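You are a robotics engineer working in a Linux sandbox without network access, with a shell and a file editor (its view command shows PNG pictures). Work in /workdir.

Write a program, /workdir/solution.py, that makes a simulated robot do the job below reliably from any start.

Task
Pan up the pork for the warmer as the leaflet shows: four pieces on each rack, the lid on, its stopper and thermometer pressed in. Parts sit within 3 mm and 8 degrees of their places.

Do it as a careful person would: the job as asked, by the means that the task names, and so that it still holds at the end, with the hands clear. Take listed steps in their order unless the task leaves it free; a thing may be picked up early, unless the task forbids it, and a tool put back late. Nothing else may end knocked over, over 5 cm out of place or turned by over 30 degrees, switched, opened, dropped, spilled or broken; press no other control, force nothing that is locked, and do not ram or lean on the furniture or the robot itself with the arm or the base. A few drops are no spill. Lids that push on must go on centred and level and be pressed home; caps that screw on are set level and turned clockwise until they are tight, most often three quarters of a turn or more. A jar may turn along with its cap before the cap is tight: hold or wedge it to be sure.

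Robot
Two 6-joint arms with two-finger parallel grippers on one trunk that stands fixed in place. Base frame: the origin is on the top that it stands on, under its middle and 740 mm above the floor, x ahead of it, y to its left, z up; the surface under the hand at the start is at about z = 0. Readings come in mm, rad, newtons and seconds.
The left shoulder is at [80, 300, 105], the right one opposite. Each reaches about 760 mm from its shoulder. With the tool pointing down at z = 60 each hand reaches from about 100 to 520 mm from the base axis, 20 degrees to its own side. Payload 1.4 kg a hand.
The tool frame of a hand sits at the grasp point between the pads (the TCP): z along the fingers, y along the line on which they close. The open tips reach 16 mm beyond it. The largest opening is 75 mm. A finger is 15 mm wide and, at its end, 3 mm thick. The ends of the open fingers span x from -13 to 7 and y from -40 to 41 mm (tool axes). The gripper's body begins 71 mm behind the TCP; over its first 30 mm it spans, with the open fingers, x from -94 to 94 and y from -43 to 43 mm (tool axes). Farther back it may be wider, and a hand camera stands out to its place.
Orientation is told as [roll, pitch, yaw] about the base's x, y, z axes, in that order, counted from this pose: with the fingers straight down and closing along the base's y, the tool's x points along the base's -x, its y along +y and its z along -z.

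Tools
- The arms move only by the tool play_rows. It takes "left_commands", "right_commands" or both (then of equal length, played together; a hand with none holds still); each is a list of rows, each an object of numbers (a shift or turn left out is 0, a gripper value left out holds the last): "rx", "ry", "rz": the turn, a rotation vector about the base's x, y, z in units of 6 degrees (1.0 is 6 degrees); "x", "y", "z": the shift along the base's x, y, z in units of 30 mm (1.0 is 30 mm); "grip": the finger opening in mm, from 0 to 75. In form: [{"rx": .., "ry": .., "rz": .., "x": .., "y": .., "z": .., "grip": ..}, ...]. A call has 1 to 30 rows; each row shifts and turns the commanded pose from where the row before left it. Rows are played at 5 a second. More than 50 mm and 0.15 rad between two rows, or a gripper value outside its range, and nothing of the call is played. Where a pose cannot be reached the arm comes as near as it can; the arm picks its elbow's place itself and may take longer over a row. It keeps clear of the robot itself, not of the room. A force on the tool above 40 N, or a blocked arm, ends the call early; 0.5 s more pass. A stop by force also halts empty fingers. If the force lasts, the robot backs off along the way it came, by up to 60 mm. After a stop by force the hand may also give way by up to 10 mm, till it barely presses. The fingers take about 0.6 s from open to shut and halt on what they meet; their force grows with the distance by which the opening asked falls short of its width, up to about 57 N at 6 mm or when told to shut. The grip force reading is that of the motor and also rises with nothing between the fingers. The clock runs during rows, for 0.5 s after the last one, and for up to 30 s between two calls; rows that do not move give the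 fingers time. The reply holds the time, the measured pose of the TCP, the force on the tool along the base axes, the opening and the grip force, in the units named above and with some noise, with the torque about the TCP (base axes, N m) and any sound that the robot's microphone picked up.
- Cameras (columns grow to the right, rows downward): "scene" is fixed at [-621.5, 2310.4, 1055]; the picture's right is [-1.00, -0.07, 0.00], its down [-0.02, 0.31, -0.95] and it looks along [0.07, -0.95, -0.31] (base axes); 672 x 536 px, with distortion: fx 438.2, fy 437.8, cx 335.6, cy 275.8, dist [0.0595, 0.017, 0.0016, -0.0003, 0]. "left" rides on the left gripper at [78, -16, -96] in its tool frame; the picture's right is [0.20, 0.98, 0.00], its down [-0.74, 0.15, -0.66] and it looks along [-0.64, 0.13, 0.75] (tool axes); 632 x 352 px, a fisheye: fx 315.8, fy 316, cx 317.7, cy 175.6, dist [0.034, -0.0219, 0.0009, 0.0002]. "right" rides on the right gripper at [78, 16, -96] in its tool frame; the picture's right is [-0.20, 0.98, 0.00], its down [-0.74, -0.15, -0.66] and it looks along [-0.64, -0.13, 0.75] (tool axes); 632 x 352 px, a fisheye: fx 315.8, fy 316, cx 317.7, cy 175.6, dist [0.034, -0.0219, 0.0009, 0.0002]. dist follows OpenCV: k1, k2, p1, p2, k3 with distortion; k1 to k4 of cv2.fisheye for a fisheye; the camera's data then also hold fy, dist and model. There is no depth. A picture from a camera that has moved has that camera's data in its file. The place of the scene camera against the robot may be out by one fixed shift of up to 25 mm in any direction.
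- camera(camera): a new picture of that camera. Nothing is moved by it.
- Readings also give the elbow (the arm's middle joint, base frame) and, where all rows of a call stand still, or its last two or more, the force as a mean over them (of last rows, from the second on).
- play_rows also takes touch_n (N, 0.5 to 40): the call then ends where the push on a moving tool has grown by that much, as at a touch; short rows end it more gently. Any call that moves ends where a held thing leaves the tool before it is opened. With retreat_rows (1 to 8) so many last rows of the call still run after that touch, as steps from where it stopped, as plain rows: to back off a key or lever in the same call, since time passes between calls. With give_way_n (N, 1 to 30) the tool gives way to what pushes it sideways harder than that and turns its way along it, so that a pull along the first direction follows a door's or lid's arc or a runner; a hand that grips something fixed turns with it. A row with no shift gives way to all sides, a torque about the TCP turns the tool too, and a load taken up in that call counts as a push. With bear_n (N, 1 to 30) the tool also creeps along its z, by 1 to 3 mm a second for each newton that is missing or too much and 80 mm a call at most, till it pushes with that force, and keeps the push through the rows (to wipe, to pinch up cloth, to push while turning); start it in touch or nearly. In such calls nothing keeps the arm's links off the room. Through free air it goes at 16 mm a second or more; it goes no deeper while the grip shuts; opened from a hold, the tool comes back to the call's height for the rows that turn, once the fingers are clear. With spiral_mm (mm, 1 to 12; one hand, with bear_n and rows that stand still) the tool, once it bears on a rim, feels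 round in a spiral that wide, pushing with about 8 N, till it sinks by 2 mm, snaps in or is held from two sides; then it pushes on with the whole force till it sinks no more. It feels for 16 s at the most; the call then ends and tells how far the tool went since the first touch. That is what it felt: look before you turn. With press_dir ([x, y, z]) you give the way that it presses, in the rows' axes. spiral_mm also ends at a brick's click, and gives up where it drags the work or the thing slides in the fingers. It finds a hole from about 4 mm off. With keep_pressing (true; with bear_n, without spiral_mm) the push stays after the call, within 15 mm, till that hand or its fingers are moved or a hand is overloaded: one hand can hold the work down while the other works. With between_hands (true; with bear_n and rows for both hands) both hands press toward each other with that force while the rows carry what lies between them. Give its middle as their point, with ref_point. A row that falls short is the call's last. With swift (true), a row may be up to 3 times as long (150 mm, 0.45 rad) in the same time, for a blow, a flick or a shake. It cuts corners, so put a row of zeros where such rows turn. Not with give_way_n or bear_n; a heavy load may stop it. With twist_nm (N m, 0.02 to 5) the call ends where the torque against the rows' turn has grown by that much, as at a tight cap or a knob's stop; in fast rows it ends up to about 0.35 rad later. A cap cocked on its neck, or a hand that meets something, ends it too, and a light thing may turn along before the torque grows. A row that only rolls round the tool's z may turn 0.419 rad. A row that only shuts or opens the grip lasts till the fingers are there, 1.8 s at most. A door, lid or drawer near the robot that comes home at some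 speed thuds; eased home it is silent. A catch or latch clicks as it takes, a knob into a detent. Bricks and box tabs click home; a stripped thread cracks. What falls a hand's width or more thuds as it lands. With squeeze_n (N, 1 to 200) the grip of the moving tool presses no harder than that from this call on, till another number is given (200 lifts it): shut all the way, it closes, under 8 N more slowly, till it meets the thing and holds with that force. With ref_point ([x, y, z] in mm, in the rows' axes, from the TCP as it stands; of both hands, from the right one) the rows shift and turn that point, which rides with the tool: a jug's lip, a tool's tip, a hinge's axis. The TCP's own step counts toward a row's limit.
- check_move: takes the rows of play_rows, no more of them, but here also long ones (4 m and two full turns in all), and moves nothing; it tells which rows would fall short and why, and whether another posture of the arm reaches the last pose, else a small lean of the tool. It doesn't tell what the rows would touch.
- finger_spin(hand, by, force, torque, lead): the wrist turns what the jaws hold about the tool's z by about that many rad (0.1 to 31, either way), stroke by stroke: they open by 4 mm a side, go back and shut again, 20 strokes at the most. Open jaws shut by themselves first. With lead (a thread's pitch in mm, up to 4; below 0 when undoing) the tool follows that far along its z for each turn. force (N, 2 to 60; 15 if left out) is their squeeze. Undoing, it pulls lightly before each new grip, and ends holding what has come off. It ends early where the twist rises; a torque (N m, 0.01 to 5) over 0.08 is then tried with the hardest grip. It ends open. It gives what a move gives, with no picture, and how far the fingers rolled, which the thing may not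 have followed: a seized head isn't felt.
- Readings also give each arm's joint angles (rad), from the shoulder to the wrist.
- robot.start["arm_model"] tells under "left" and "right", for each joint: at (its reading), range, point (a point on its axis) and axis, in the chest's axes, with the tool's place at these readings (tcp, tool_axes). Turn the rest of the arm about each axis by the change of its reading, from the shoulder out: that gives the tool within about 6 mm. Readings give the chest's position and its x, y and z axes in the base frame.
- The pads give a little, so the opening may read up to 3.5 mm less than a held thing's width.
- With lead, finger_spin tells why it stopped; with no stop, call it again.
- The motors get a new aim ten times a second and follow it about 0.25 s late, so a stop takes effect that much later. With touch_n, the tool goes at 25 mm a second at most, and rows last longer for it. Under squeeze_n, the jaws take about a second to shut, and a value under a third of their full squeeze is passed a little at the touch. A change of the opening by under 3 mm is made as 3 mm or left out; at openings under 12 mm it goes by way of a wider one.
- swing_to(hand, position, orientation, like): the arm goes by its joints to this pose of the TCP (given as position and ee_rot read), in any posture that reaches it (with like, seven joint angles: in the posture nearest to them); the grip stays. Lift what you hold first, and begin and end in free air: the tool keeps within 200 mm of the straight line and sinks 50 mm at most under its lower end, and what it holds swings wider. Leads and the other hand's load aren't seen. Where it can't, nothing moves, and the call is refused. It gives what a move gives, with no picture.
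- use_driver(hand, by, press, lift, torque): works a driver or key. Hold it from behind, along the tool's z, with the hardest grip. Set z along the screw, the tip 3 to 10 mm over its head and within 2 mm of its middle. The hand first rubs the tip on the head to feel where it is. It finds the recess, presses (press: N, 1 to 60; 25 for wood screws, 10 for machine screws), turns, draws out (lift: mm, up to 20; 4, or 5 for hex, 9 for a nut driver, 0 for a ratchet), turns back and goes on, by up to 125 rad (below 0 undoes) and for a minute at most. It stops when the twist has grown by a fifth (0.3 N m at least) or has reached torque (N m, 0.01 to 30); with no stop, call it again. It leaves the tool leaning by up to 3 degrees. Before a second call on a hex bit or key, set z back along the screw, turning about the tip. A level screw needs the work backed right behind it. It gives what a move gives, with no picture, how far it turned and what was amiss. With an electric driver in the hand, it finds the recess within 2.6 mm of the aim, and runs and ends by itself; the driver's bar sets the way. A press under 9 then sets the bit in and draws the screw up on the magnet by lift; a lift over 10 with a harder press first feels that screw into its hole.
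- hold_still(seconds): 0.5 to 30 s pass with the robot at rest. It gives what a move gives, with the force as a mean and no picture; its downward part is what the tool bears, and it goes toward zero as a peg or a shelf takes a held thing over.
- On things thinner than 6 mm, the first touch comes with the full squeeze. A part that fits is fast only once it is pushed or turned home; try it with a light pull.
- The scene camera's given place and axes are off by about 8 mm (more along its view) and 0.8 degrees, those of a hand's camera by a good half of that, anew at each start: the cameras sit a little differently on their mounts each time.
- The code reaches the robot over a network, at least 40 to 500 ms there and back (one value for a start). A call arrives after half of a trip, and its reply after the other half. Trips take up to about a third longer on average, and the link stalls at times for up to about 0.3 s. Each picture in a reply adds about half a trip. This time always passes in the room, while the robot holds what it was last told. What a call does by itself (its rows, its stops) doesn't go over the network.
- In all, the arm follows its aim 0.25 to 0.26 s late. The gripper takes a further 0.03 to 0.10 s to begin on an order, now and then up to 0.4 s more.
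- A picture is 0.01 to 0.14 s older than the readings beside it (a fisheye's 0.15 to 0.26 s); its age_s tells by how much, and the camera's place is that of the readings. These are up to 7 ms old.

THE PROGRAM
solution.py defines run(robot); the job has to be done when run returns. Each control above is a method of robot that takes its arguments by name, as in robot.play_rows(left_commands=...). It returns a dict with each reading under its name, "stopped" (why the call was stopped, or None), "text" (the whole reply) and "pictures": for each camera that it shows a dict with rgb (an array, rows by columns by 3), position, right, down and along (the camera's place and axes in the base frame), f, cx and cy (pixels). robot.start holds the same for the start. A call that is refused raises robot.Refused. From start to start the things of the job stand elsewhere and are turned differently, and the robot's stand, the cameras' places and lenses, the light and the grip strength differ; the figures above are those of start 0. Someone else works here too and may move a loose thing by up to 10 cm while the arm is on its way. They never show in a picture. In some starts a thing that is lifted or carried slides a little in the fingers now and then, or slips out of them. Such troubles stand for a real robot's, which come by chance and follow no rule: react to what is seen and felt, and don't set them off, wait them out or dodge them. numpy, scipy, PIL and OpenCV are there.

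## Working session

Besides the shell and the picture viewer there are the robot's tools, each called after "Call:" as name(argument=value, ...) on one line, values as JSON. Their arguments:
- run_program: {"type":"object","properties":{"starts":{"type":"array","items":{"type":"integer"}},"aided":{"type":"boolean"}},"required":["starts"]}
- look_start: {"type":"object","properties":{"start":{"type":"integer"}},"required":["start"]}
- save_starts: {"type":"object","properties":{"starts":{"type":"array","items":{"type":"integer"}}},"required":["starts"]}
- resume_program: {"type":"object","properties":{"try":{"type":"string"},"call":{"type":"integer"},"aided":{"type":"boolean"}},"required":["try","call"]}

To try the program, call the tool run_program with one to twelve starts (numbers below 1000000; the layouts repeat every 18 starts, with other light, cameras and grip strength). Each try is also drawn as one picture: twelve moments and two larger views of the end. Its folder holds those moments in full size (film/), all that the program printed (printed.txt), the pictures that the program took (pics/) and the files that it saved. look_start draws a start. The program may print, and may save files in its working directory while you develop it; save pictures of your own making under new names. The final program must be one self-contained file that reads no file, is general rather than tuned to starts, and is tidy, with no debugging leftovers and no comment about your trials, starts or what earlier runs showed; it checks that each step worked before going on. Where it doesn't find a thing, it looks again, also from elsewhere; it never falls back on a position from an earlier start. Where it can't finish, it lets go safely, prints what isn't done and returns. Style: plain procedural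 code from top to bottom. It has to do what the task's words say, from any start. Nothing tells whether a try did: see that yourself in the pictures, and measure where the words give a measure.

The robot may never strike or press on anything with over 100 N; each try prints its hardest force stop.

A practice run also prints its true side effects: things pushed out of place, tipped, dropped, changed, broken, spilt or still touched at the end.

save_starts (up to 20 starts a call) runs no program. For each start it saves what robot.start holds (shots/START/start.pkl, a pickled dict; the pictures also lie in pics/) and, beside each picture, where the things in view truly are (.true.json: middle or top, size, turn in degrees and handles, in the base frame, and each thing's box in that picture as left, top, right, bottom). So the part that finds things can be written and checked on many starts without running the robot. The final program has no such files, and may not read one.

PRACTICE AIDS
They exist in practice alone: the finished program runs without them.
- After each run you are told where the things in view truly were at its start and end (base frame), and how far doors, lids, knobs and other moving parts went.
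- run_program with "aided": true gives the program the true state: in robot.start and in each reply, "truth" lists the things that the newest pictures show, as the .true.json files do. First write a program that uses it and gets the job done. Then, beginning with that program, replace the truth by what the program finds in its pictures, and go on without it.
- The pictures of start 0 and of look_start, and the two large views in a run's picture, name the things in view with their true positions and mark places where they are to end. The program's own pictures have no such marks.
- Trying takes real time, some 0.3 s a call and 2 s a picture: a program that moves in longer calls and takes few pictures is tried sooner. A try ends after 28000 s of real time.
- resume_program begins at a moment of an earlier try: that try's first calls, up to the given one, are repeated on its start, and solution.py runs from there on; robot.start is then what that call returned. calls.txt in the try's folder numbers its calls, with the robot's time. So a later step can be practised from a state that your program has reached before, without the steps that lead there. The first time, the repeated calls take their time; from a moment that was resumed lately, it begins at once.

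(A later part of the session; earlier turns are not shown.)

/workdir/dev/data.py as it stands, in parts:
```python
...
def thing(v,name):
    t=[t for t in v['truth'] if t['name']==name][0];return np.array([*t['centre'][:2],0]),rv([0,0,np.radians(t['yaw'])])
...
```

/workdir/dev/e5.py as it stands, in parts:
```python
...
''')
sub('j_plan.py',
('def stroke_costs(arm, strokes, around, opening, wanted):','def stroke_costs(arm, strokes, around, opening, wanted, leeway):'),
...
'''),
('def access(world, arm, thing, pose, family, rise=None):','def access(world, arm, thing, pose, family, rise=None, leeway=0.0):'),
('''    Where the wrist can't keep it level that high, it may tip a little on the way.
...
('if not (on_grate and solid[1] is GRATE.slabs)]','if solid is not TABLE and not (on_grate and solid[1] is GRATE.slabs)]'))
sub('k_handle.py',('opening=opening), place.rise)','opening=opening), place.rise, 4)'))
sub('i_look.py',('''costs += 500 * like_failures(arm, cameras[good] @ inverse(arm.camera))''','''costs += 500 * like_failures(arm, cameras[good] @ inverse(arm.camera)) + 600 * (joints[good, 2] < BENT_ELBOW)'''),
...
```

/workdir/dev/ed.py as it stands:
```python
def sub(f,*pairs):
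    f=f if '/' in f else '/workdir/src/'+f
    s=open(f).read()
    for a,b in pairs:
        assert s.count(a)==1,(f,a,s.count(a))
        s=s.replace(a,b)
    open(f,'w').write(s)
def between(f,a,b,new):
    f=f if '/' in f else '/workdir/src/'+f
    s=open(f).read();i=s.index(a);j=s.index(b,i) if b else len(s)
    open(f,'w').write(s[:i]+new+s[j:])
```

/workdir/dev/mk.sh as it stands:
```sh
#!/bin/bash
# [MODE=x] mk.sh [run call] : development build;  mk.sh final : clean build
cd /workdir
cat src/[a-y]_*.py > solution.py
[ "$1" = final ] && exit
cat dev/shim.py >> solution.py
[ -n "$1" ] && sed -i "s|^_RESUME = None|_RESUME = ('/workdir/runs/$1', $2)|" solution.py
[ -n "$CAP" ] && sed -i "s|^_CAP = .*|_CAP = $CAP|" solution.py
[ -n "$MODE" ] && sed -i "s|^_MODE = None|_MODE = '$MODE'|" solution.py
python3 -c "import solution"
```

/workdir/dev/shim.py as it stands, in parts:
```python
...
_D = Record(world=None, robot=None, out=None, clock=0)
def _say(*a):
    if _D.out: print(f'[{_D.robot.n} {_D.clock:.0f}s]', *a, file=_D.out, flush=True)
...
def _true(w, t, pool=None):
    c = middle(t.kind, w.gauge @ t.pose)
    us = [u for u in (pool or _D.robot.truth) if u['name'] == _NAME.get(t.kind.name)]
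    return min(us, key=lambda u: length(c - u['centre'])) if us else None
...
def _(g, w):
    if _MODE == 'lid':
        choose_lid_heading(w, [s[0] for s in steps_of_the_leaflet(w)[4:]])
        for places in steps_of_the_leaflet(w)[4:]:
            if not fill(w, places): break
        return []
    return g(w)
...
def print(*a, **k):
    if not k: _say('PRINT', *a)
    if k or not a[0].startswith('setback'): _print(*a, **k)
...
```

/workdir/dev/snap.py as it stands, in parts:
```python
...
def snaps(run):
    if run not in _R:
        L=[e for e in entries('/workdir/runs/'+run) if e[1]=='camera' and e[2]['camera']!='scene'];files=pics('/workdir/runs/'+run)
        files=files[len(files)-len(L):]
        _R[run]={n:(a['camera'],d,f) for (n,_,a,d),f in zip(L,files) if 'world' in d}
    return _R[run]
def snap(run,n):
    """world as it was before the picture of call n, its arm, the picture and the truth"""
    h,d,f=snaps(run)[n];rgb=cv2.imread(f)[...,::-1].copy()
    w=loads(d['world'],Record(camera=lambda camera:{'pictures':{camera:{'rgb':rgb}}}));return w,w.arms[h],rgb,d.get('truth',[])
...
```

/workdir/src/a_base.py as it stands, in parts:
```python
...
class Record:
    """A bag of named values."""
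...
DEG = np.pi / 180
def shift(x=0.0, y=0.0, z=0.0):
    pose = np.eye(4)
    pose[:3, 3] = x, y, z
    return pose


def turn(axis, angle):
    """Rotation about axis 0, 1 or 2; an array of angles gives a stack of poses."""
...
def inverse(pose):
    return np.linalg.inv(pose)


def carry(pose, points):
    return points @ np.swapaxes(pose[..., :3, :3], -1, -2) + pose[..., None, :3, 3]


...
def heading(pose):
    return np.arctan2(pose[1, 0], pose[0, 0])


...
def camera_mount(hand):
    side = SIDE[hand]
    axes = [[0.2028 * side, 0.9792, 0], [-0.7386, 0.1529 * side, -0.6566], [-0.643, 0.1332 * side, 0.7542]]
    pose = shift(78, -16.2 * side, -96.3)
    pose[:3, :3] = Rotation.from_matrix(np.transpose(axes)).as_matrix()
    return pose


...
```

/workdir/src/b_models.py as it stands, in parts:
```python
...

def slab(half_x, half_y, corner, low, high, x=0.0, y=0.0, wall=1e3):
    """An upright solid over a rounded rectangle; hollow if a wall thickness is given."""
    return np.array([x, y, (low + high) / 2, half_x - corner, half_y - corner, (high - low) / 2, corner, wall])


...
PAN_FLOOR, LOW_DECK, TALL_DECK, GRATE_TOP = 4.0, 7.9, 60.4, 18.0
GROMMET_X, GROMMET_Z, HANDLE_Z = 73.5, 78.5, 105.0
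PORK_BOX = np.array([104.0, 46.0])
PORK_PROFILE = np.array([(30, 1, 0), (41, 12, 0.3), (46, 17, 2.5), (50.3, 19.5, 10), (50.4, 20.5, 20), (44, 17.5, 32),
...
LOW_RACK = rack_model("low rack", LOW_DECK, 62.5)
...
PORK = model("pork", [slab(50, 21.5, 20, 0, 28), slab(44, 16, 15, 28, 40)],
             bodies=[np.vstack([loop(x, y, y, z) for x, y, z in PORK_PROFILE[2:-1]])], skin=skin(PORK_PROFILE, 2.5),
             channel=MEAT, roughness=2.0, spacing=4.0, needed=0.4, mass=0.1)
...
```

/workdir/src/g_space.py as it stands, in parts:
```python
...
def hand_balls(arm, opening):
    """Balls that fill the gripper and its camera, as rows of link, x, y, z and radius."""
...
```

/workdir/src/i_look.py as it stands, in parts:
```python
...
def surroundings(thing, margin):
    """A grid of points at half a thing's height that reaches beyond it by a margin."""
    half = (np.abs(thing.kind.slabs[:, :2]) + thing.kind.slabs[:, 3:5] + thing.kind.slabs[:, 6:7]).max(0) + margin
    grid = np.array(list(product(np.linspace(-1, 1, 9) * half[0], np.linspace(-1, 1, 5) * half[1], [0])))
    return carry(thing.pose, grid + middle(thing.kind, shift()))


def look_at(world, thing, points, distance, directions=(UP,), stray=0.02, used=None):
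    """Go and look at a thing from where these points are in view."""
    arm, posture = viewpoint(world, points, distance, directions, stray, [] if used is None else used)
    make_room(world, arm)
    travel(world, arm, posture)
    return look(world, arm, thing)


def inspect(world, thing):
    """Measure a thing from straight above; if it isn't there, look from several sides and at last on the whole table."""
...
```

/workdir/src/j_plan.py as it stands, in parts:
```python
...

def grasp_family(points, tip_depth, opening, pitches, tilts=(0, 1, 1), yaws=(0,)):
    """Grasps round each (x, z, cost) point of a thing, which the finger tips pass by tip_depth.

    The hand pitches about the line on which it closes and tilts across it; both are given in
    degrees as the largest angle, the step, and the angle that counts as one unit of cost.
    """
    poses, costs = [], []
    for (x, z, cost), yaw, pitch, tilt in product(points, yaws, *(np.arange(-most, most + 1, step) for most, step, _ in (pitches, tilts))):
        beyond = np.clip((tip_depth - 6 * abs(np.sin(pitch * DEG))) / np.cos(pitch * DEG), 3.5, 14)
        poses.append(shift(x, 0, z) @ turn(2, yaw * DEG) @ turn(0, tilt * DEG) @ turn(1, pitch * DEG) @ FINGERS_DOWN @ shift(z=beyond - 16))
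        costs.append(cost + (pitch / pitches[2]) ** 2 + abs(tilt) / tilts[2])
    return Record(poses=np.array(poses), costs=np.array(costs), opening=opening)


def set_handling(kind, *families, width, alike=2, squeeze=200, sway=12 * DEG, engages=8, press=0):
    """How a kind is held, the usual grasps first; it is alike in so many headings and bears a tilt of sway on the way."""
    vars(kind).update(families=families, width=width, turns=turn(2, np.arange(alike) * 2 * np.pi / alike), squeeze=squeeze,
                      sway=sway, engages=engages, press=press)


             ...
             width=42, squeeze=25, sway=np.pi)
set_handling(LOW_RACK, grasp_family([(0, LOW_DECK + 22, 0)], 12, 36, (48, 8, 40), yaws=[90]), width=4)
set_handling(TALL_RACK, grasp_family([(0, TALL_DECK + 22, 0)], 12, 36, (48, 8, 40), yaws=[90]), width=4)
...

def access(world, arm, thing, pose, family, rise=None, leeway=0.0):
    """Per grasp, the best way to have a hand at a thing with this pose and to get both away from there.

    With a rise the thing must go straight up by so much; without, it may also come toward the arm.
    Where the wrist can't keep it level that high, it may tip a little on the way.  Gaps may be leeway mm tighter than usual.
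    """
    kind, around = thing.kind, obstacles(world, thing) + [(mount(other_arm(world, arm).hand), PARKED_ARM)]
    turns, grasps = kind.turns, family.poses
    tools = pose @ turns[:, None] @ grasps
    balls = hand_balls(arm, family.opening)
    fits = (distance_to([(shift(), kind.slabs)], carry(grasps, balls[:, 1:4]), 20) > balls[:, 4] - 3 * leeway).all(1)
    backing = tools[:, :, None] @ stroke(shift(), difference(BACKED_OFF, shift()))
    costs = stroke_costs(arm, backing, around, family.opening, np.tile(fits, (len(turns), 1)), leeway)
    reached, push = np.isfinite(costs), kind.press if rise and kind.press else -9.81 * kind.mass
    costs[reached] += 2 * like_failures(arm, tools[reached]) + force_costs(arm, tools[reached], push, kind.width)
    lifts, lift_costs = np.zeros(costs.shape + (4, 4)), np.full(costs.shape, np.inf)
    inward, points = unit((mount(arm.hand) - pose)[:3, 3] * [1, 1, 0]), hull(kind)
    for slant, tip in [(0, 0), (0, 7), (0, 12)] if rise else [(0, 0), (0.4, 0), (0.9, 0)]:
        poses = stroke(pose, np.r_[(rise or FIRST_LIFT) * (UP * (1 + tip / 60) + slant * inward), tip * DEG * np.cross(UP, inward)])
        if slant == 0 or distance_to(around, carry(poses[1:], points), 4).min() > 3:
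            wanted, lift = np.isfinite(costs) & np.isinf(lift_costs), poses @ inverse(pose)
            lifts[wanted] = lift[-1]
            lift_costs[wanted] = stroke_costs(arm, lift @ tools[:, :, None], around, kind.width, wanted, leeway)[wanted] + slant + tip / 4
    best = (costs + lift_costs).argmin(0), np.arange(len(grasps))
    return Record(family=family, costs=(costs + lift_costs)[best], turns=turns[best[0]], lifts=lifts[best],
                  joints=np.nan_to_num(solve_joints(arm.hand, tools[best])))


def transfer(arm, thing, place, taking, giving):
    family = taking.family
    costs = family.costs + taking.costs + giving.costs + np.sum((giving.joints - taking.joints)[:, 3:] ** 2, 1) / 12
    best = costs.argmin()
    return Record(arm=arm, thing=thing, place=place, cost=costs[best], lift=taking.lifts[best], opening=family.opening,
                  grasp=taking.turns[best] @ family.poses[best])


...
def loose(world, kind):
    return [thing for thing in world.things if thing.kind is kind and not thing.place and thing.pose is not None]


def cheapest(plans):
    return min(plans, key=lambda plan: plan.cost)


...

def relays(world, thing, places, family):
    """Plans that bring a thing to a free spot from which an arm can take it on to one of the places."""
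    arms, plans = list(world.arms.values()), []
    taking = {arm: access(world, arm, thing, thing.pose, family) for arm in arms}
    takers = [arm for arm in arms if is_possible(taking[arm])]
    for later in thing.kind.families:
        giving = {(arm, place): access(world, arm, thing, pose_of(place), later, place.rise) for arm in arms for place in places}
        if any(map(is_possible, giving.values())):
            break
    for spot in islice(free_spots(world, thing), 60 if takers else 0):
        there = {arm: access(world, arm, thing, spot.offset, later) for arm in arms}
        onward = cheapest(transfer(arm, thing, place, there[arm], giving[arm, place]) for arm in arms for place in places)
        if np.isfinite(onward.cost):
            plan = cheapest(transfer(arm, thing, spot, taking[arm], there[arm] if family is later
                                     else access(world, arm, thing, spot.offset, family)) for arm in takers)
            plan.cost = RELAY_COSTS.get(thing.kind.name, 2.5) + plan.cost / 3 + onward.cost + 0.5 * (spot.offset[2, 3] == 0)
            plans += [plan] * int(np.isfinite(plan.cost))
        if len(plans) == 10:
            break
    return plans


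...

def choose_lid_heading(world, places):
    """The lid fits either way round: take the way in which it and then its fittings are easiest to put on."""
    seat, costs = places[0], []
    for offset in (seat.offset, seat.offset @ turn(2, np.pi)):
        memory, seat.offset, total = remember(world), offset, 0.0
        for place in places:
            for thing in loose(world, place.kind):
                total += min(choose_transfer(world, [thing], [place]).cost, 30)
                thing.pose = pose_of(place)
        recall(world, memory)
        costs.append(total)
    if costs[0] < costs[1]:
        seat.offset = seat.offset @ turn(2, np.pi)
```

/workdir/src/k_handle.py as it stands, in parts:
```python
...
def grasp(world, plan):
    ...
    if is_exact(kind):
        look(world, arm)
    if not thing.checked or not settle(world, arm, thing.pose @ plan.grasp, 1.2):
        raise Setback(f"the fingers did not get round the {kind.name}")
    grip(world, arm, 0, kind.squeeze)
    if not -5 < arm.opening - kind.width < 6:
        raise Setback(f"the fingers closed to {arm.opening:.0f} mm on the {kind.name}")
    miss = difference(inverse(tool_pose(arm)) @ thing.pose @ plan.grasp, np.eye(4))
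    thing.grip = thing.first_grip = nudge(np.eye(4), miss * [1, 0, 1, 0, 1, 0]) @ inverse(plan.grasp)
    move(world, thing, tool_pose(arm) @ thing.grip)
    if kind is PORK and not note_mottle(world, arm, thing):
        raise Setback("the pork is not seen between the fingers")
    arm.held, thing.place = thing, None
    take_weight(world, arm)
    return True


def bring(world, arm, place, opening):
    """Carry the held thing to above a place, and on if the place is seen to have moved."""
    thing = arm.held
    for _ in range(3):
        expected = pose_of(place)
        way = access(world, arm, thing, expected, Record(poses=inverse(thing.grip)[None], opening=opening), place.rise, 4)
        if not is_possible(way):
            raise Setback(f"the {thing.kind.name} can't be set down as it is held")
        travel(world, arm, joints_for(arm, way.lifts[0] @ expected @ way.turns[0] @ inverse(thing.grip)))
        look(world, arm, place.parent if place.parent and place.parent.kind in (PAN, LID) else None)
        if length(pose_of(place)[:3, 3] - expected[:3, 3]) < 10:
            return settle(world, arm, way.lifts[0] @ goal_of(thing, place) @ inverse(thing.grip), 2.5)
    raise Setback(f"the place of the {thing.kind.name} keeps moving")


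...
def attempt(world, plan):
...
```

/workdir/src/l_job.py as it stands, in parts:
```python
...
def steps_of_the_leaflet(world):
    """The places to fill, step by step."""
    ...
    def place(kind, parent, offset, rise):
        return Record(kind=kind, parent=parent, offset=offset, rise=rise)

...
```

View /workdir/v/a.jpg

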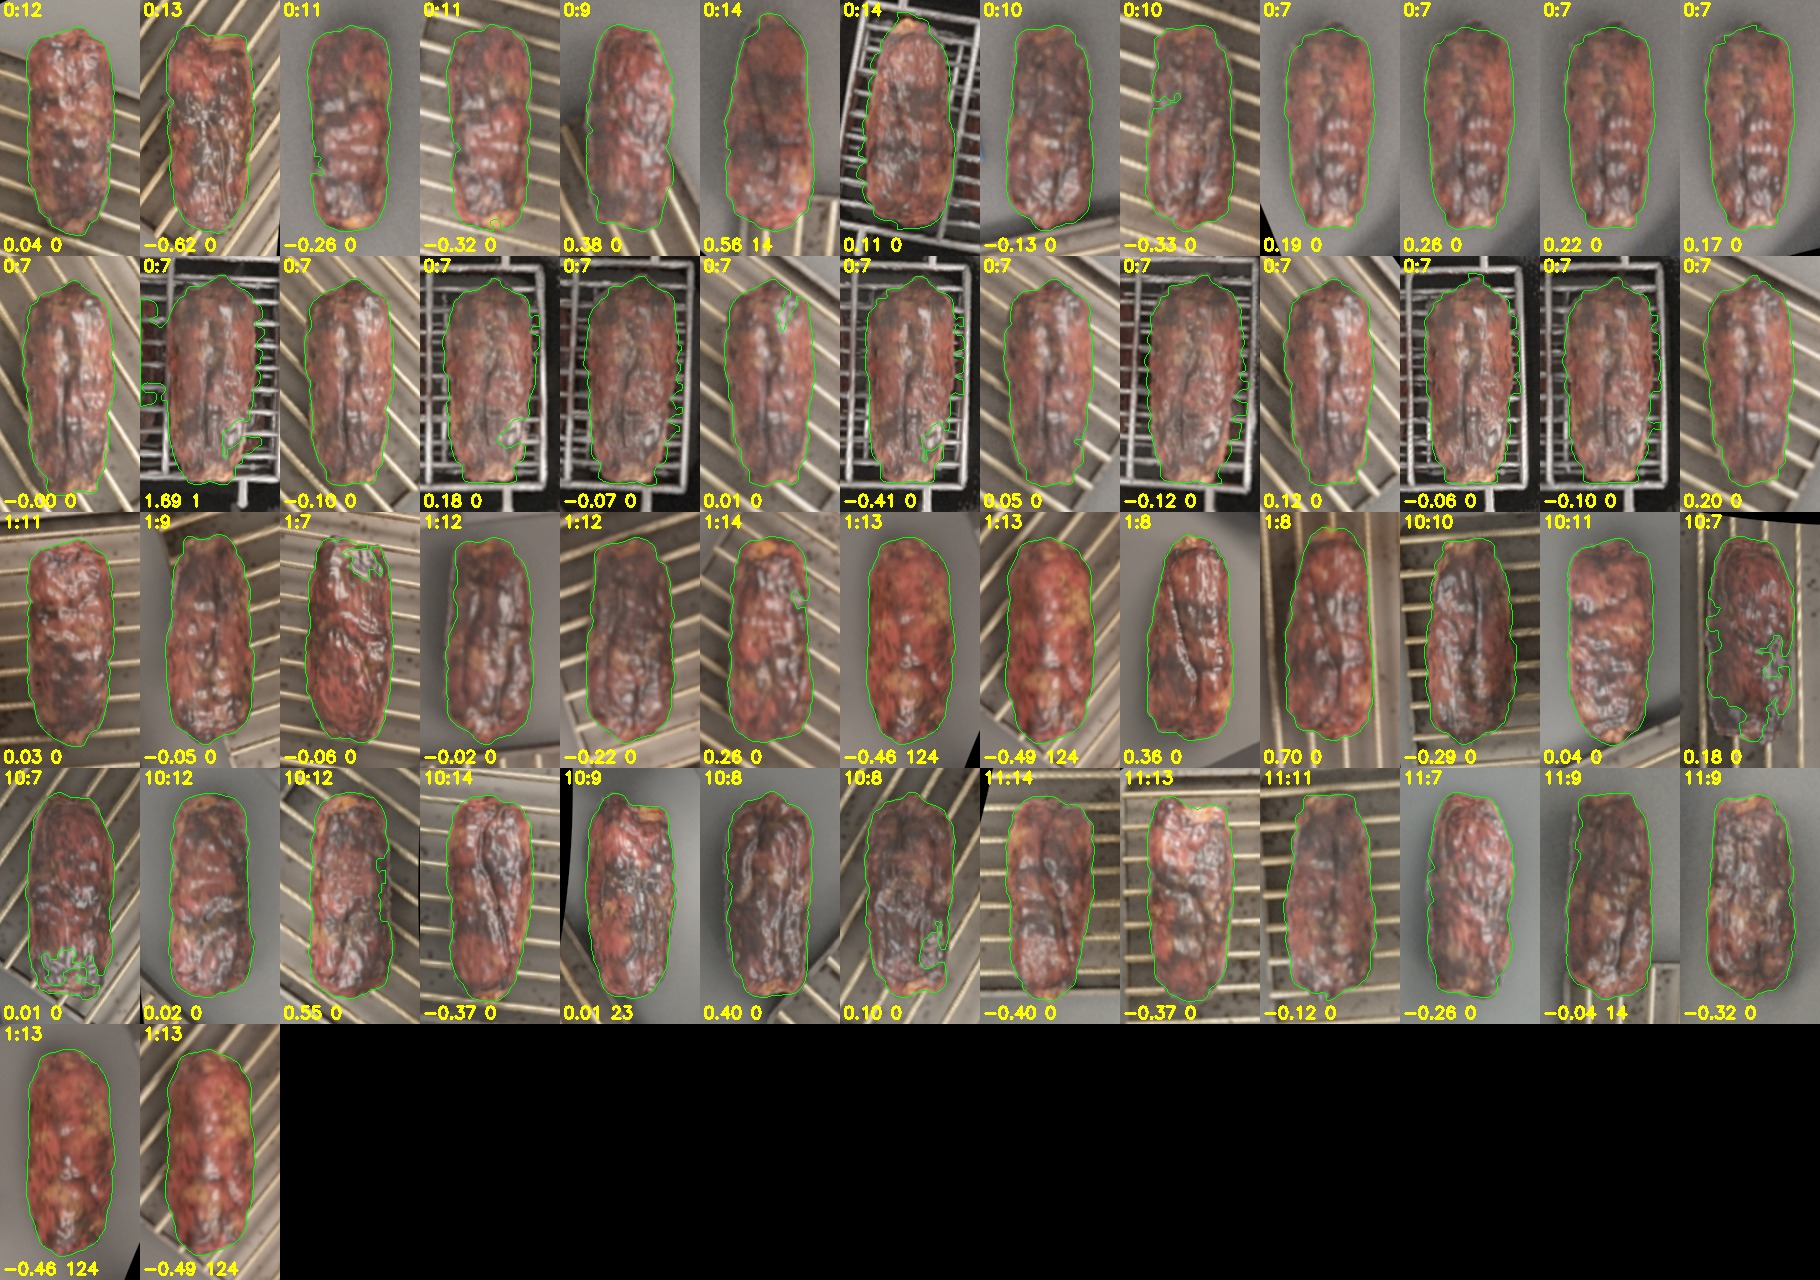

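```bash
cd /workdir; grep -n "pork 13" -A6 runs/009_start1/dev.txt | grep -E "grip|PLACED|INSPECT" | cut -c1-170; cat > dev/e7.py <<'E'
from ed import *
sub('j_plan.py',
('''set_handling(LOW_RACK''','''TIPPING = grasp_family([(0, PORK_AXIS, 0)], 6, 52, (30, 10, 25), (40, 5, 60))
set_handling(LOW_RACK'''),
('''grasp=taking.turns[best] @ family.poses[best])''','''grasp=taking.turns[best] @ family.poses[best], roll=np.eye(4))'''),
('def relays(world, thing, places, family):\n    """Plans that bring a thing to a free spot from which an arm can take it on to one of the places."""',
 'def relays(world, thing, places, family, roll=np.eye(4)):\n    """Plans that bring a thing to a free spot from which an arm can take it on to one of the places, and undo a roll."""'),
('taking = {arm: access(world, arm, thing, thing.pose, family) for arm in arms}','taking = {arm: access(world, arm, thing, thing.pose @ roll, family) for arm in arms}'),
('''        if np.isfinite(onward.cost):
''','''        if np.isfinite(onward.cost):
            spot.offset[2, 3] += 5 * (family is TIPPING)
'''),
('''            plans += [plan] * int''','''            plan.grasp, plan.roll = roll @ plan.grasp, roll
            plans += [plan] * int'''),
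('0.5 * (spot.offset[2, 3] == 0)','0.5 * (spot.offset[2, 3] < GRATE_TOP)'),
('def choose_lid_heading(','''def tipping(world, thing, places, angle):
    """Plans that turn a piece back about its length by this angle."""
    return relays(world, thing, places, TIPPING, shift(z=PORK_AXIS) @ turn(0, angle) @ shift(z=-PORK_AXIS))


def choose_lid_heading('''))
sub('b_models.py',('PORK_BOX = np.array([104.0, 46.0])','PORK_BOX, PORK_AXIS = np.array([104.0, 46.0]), 21.0'))
sub('k_handle.py',('@ inverse(plan.grasp)\n','@ inverse(plan.grasp) @ plan.roll\n'))
sub('/workdir/dev/shim.py',("    if _MODE == 'lid':","""    if _MODE == 'roll':
        places = steps_of_the_leaflet(w)[1]; low = places[0].parent; pan = w.steps[0][0].parent
        places = [Record(kind=PORK, parent=pan, offset=shift(x, 0, 65) @ turn(2, np.pi / 2), rise=50) for x in (-40, 40)]
        tilt = lambda t: _true(w, t, _D.robot.all)['tilt']
        def views(t, tag):
            for phi in (-55, -28, 28, 55):
                try: look_at(w, t, surroundings(t, 10), 185, [turn(2, heading(t.pose))[:3, :3] @ [0, -np.sin(phi * DEG), np.cos(phi * DEG)]], 0.06); _say('VIEW', w.things.index(t), phi, tilt(t), tag)
                except Setback as e: _say('PRINT', e)
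        ts = loose(w, PORK); w.random.shuffle(ts)
        for t in sorted(ts, key=lambda t: (tilt(t) < 40, t.pose[2, 3] > 3)):
            for k in range(4):
                try:
                    inspect(w, t); _say('VIEW', w.things.index(t), 0, tilt(t), k)
                    if k == 0 or tilt(t) > 40: views(t, k)
                    if k == 3: break
                    sign = np.random.choice([-1, 1]); before = tilt(t)
                    for a in (65, 55, 45) if before < 40 else np.random.permutation([35, 45, 55, 65]):
                        plans = tipping(w, t, places, sign * a * DEG)
                        if plans: break
                    if not plans: _say('TIP none'); break
                    p = cheapest(plans); T = t.pose @ p.grasp
                    _say('PLAN tip', p.arm.hand, p.place.offset[:3, 3].round(), 'cost %.1f lean %.0f tilt %.0f' % (p.cost, np.arccos(-T[2, 2]) / DEG, np.arcsin(T[2, 1]) / DEG))
                    attempt(w, p); _say('TIP', w.things.index(t), before, sign * a, '->', tilt(t))
                except Setback as e: _say('PRINT', e)
        return []
    if _MODE == 'lid':"""))
E
cd dev; python3 e7.py; cd ..; cat > dev/d5.py <<'E'
from snap import *
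import time
np.set_printoptions(legacy='1.25',precision=2,suppress=True,linewidth=200)
run='014_start29';n=sorted(snaps(run))[0];w,arm,rgb,T=snap(run,n)
for t in loose(w,PORK)[:5]:
    for a in (65,-65,45):
        t0=time.process_time();P=tipping(w,t,w.steps[1][:2],a*DEG)
        if P: p=cheapest(P);G=t.pose@p.grasp;print(t.pose[:3,3],a,len(P),p.arm.hand,p.place.offset[:3,3],'cost %.1f lean %.0f tilt %.0f'%(p.cost,np.arccos(-G[2,2])/DEG,np.arcsin(G[2,1])/DEG),round(time.process_time()-t0,1))
        else: print(t.pose[:3,3],a,'none')
E
OMP_NUM_THREADS=1 python3 dev/d5.py
```

```text
250:[387 587s] INSPECT pork 13 err [-2.7 -1.7  0.8] yaw -0.6 tilt 1/124 => err [-2.7 -1.7  0.8] yaw -0.6 tilt 1/124
255-[397 601s]   grip (0, 60) 43.1 50.8
268:[418 628s] INSPECT pork 13 err [-0.8 -2.4 -2. ] yaw 0.4 tilt 0/124 => err [-0.8 -2.4 -2. ] yaw 0.4 tilt 0/124
273-[429 648s]   grip (0, 60) 43.1 50.1
379:[582 900s] INSPECT pork 13 err [-2.3 -0.6 -2.3] yaw 0.5 tilt 0/124 => err [-2.3 -0.6 -2.3] yaw 0.5 tilt 0/124 [0.7 0.3 0.2] TRUE off [1.  0.4] z [57.0, 116.0] yaw -0 
382-[584 903s] INSPECT pork 14 err [ 3.  -0.4 -0.1] yaw 0.2 tilt 0/0 => err [ 3.7  0.3 -0.1] yaw 0.2 tilt 0/0 [0.7 0.  0.3] TRUE off [0.7 0.8] z [65.0, 105.0] yaw -0 tilt
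[ 455.64 -155.94    0.96] 65 none
[ 455.64 -155.94    0.96] -65 10 left [339.76  58.39   5.  ] cost 4.4 lean 65 tilt 65 2.0
[ 455.64 -155.94    0.96] 45 10 right [340.12  51.53   5.  ] cost 4.8 lean 28 tilt 20 2.1
[ 464.93 -577.25    9.05] 65 none
[ 464.93 -577.25    9.05] -65 10 right [327.26  -1.43   5.  ] cost 4.6 lean 44 tilt 42 1.4
[ 464.93 -577.25    9.05] 45 none
[ 292.06 -605.71   -0.01] 65 none
[ 292.06 -605.71   -0.01] -65 none
[ 292.06 -605.71   -0.01] 45 10 right [330.51  26.94   5.  ] cost 4.5 lean 21 tilt -21 1.4
[ 607.44 -445.84    0.43] 65 none
[ 607.44 -445.84    0.43] -65 none
[ 607.44 -445.84    0.43] 45 none
[ 414.66 -282.39   16.83] 65 none
[ 414.66 -282.39   16.83] -65 none
[ 414.66 -282.39   16.83] 45 10 right [327.97 -12.31   5.  ] cost 4.7 lean 22 tilt -20 2.2
```

```bash
cd /workdir; sed -i 's/wall=1e3/wall=np.inf/' src/b_models.py; OMP_NUM_THREADS=1 python3 dev/d5.py
```

```text
[ 455.64 -155.94    0.96] 65 none
[ 455.64 -155.94    0.96] -65 none
[ 455.64 -155.94    0.96] 45 10 right [333.33  18.39   5.  ] cost 4.9 lean 28 tilt 20 1.5
[ 464.93 -577.25    9.05] 65 none
[ 464.93 -577.25    9.05] -65 10 right [339.08  33.24   5.  ] cost 4.5 lean 39 tilt 37 1.1
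[ 464.93 -577.25    9.05] 45 none
[ 292.06 -605.71   -0.01] 65 none
[ 292.06 -605.71   -0.01] -65 none
[ 292.06 -605.71   -0.01] 45 10 right [322.51  23.77   5.  ] cost 4.5 lean 21 tilt -21 1.3
[ 607.44 -445.84    0.43] 65 none
[ 607.44 -445.84    0.43] -65 none
[ 607.44 -445.84    0.43] 45 none
[ 414.66 -282.39   16.83] 65 none
[ 414.66 -282.39   16.83] -65 none
[ 414.66 -282.39   16.83] 45 10 right [330.51  26.94   5.  ] cost 4.6 lean 22 tilt -20 1.7
```

```bash
cd /workdir; sed -i 's/TIPPING = grasp_family(\[(0, PORK_AXIS, 0)\], 6, 52, (30, 10, 25), (40, 5, 60))/TIPPING = grasp_family([(0, PORK_AXIS, 0)], 5, 50, (30, 10, 25), (45, 5, 60))/; s/+= 5 \* (family is TIPPING)/+= 8 * (family is TIPPING)/' src/j_plan.py; OMP_NUM_THREADS=1 python3 dev/d5.py; cat > dev/d6.py <<'E'
from snap import *
np.set_printoptions(legacy='1.25',precision=1,suppress=True,linewidth=200)
arm=Record(camera=camera_mount('left'))
b=hand_balls(arm,50)
for z in (21,29):
  for pitch in (-30,-20,-10,0,10,20,30):
    r=[]
    for tilt in range(10,50,5):
        g=grasp_family([(0,z,0)],5,50,(abs(pitch),max(2*abs(pitch),1),25),(tilt,2*tilt,60)).poses.reshape(-1,2,4,4)[int(pitch>0)]
        r.append((carry(g,b[:,1:4])[...,2]-b[:,4]).min())
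    print(z,pitch,np.array(r))
E
python3 dev/d6.py
```

```text
[ 455.64 -155.94    0.96] 65 none
[ 455.64 -155.94    0.96] -65 none
[ 455.64 -155.94    0.96] 45 10 right [333.33  18.39   8.  ] cost 5.6 lean 39 tilt 25 1.7
[ 464.93 -577.25    9.05] 65 none
[ 464.93 -577.25    9.05] -65 10 right [339.08  33.24   8.  ] cost 4.5 lean 44 tilt 42 1.1
[ 464.93 -577.25    9.05] 45 none
[ 292.06 -605.71   -0.01] 65 none
[ 292.06 -605.71   -0.01] -65 none
[ 292.06 -605.71   -0.01] 45 10 right [327.56  72.58   8.  ] cost 4.4 lean 26 tilt -26 1.3
[ 607.44 -445.84    0.43] 65 none
[ 607.44 -445.84    0.43] -65 none
[ 607.44 -445.84    0.43] 45 none
[ 414.66 -282.39   16.83] 65 none
[ 414.66 -282.39   16.83] -65 none
[ 414.66 -282.39   16.83] 45 10 right [330.51  26.94   8.  ] cost 4.6 lean 27 tilt -25 1.6
21 -30 [10.7  8.5  6.4  4.4  2.6  0.8 -0.8 -2.2]
21 -20 [11.3  9.2  7.1  5.   3.2  1.4 -0.3 -1.7]
21 -10 [11.6  9.4  7.3  5.3  3.4  1.6 -0.  -1.5]
21 0 [11.5  9.3  7.2  5.2  3.3  1.5 -0.1 -1.6]
21 10 [11.6  9.4  7.3  5.3  3.4  1.6 -0.  -1.5]
21 20 [11.3  9.2  7.1  5.   3.1  1.4 -0.3 -1.7]
21 30 [10.7  8.5  6.4  4.4  2.6  0.8 -0.8 -2.2]
29 -30 [18.7 16.5 14.4 12.4 10.6  8.8  7.2  5.8]
29 -20 [19.3 17.2 15.1 13.  11.2  9.4  7.7  6.3]
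29 -10 [19.6 17.4 15.3 13.3 11.4  9.6  8.   6.5]
29 0 [19.5 17.3 15.2 13.2 11.3  9.5  7.9  6.4]
29 10 [19.6 17.4 15.3 13.3 11.4  9.6  8.   6.5]
29 20 [19.3 17.2 15.1 13.  11.1  9.4  7.7  6.3]
29 30 [18.7 16.5 14.4 12.4 10.6  8.8  7.2  5.8]
```

```bash
cd /workdir; cat > dev/e8.py <<'E'
from ed import *
sub('j_plan.py',
('tilts=(0, 1, 1), yaws=(0,)):','tilts=(0, 1, 1), yaws=(0,), leeway=0):'),
('''one unit of cost.
''','''one unit of cost.
    Gaps may be leeway mm tighter than usual.
'''),
('costs=np.array(costs), opening=opening)','costs=np.array(costs), opening=opening, leeway=leeway)'),
('5, 50, (30, 10, 25), (45, 5, 60))','5, 55, (30, 10, 25), (45, 5, 60), leeway=1.5)'),
('rise=None, leeway=0.0):','rise=None):'),
('  Gaps may be leeway mm tighter than usual.\n    """\n    kind,','\n    """\n    kind,'),
('turns, grasps = kind.turns, family.poses','turns, grasps, leeway = kind.turns, family.poses, family.leeway'))
sub('k_handle.py',('opening=opening), place.rise, 4)','opening=opening, leeway=4), place.rise)'))
E
cd dev; python3 e8.py; cd ..;OMP_NUM_THREADS=1 python3 dev/d5.py
```

```text
[ 455.64 -155.94    0.96] 65 10 right [367.41  60.05   8.  ] cost 5.3 lean 28 tilt 20 4.6
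[ 455.64 -155.94    0.96] -65 10 right [339.08  33.24   8.  ] cost 4.7 lean 32 tilt -25 2.2
[ 455.64 -155.94    0.96] 45 10 right [327.26  -1.43   8.  ] cost 5.1 lean 28 tilt 20 2.4
[ 464.93 -577.25    9.05] 65 none
[ 464.93 -577.25    9.05] -65 10 right [330.7  25.4   8. ] cost 4.5 lean 44 tilt 42 1.4
[ 464.93 -577.25    9.05] 45 1 right [400.49  98.08   8.  ] cost 6.5 lean 12 tilt 0 5.9
[ 292.06 -605.71   -0.01] 65 10 right [347.16  78.44   8.  ] cost 4.5 lean 21 tilt -21 2.3
[ 292.06 -605.71   -0.01] -65 10 right [371.34  43.03   8.  ] cost 4.9 lean 22 tilt 19 2.9
[ 292.06 -605.71   -0.01] 45 10 right [313.85  47.9    8.  ] cost 4.4 lean 23 tilt -21 1.6
[ 607.44 -445.84    0.43] 65 none
[ 607.44 -445.84    0.43] -65 10 right [322.28  39.8    8.  ] cost 4.6 lean 27 tilt -25 1.9
[ 607.44 -445.84    0.43] 45 none
[ 414.66 -282.39   16.83] 65 10 right [330.23  62.26   8.  ] cost 4.5 lean 22 tilt -20 2.8
[ 414.66 -282.39   16.83] -65 10 right [341.04  79.2    8.  ] cost 5.1 lean 36 tilt 35 3.1
[ 414.66 -282.39   16.83] 45 10 right [326.96  60.78   8.  ] cost 4.3 lean 22 tilt -20 2.6
```

```bash
cd /workdir; MODE=roll CAP=800 dev/mk.sh
```

```text
(no output)
```

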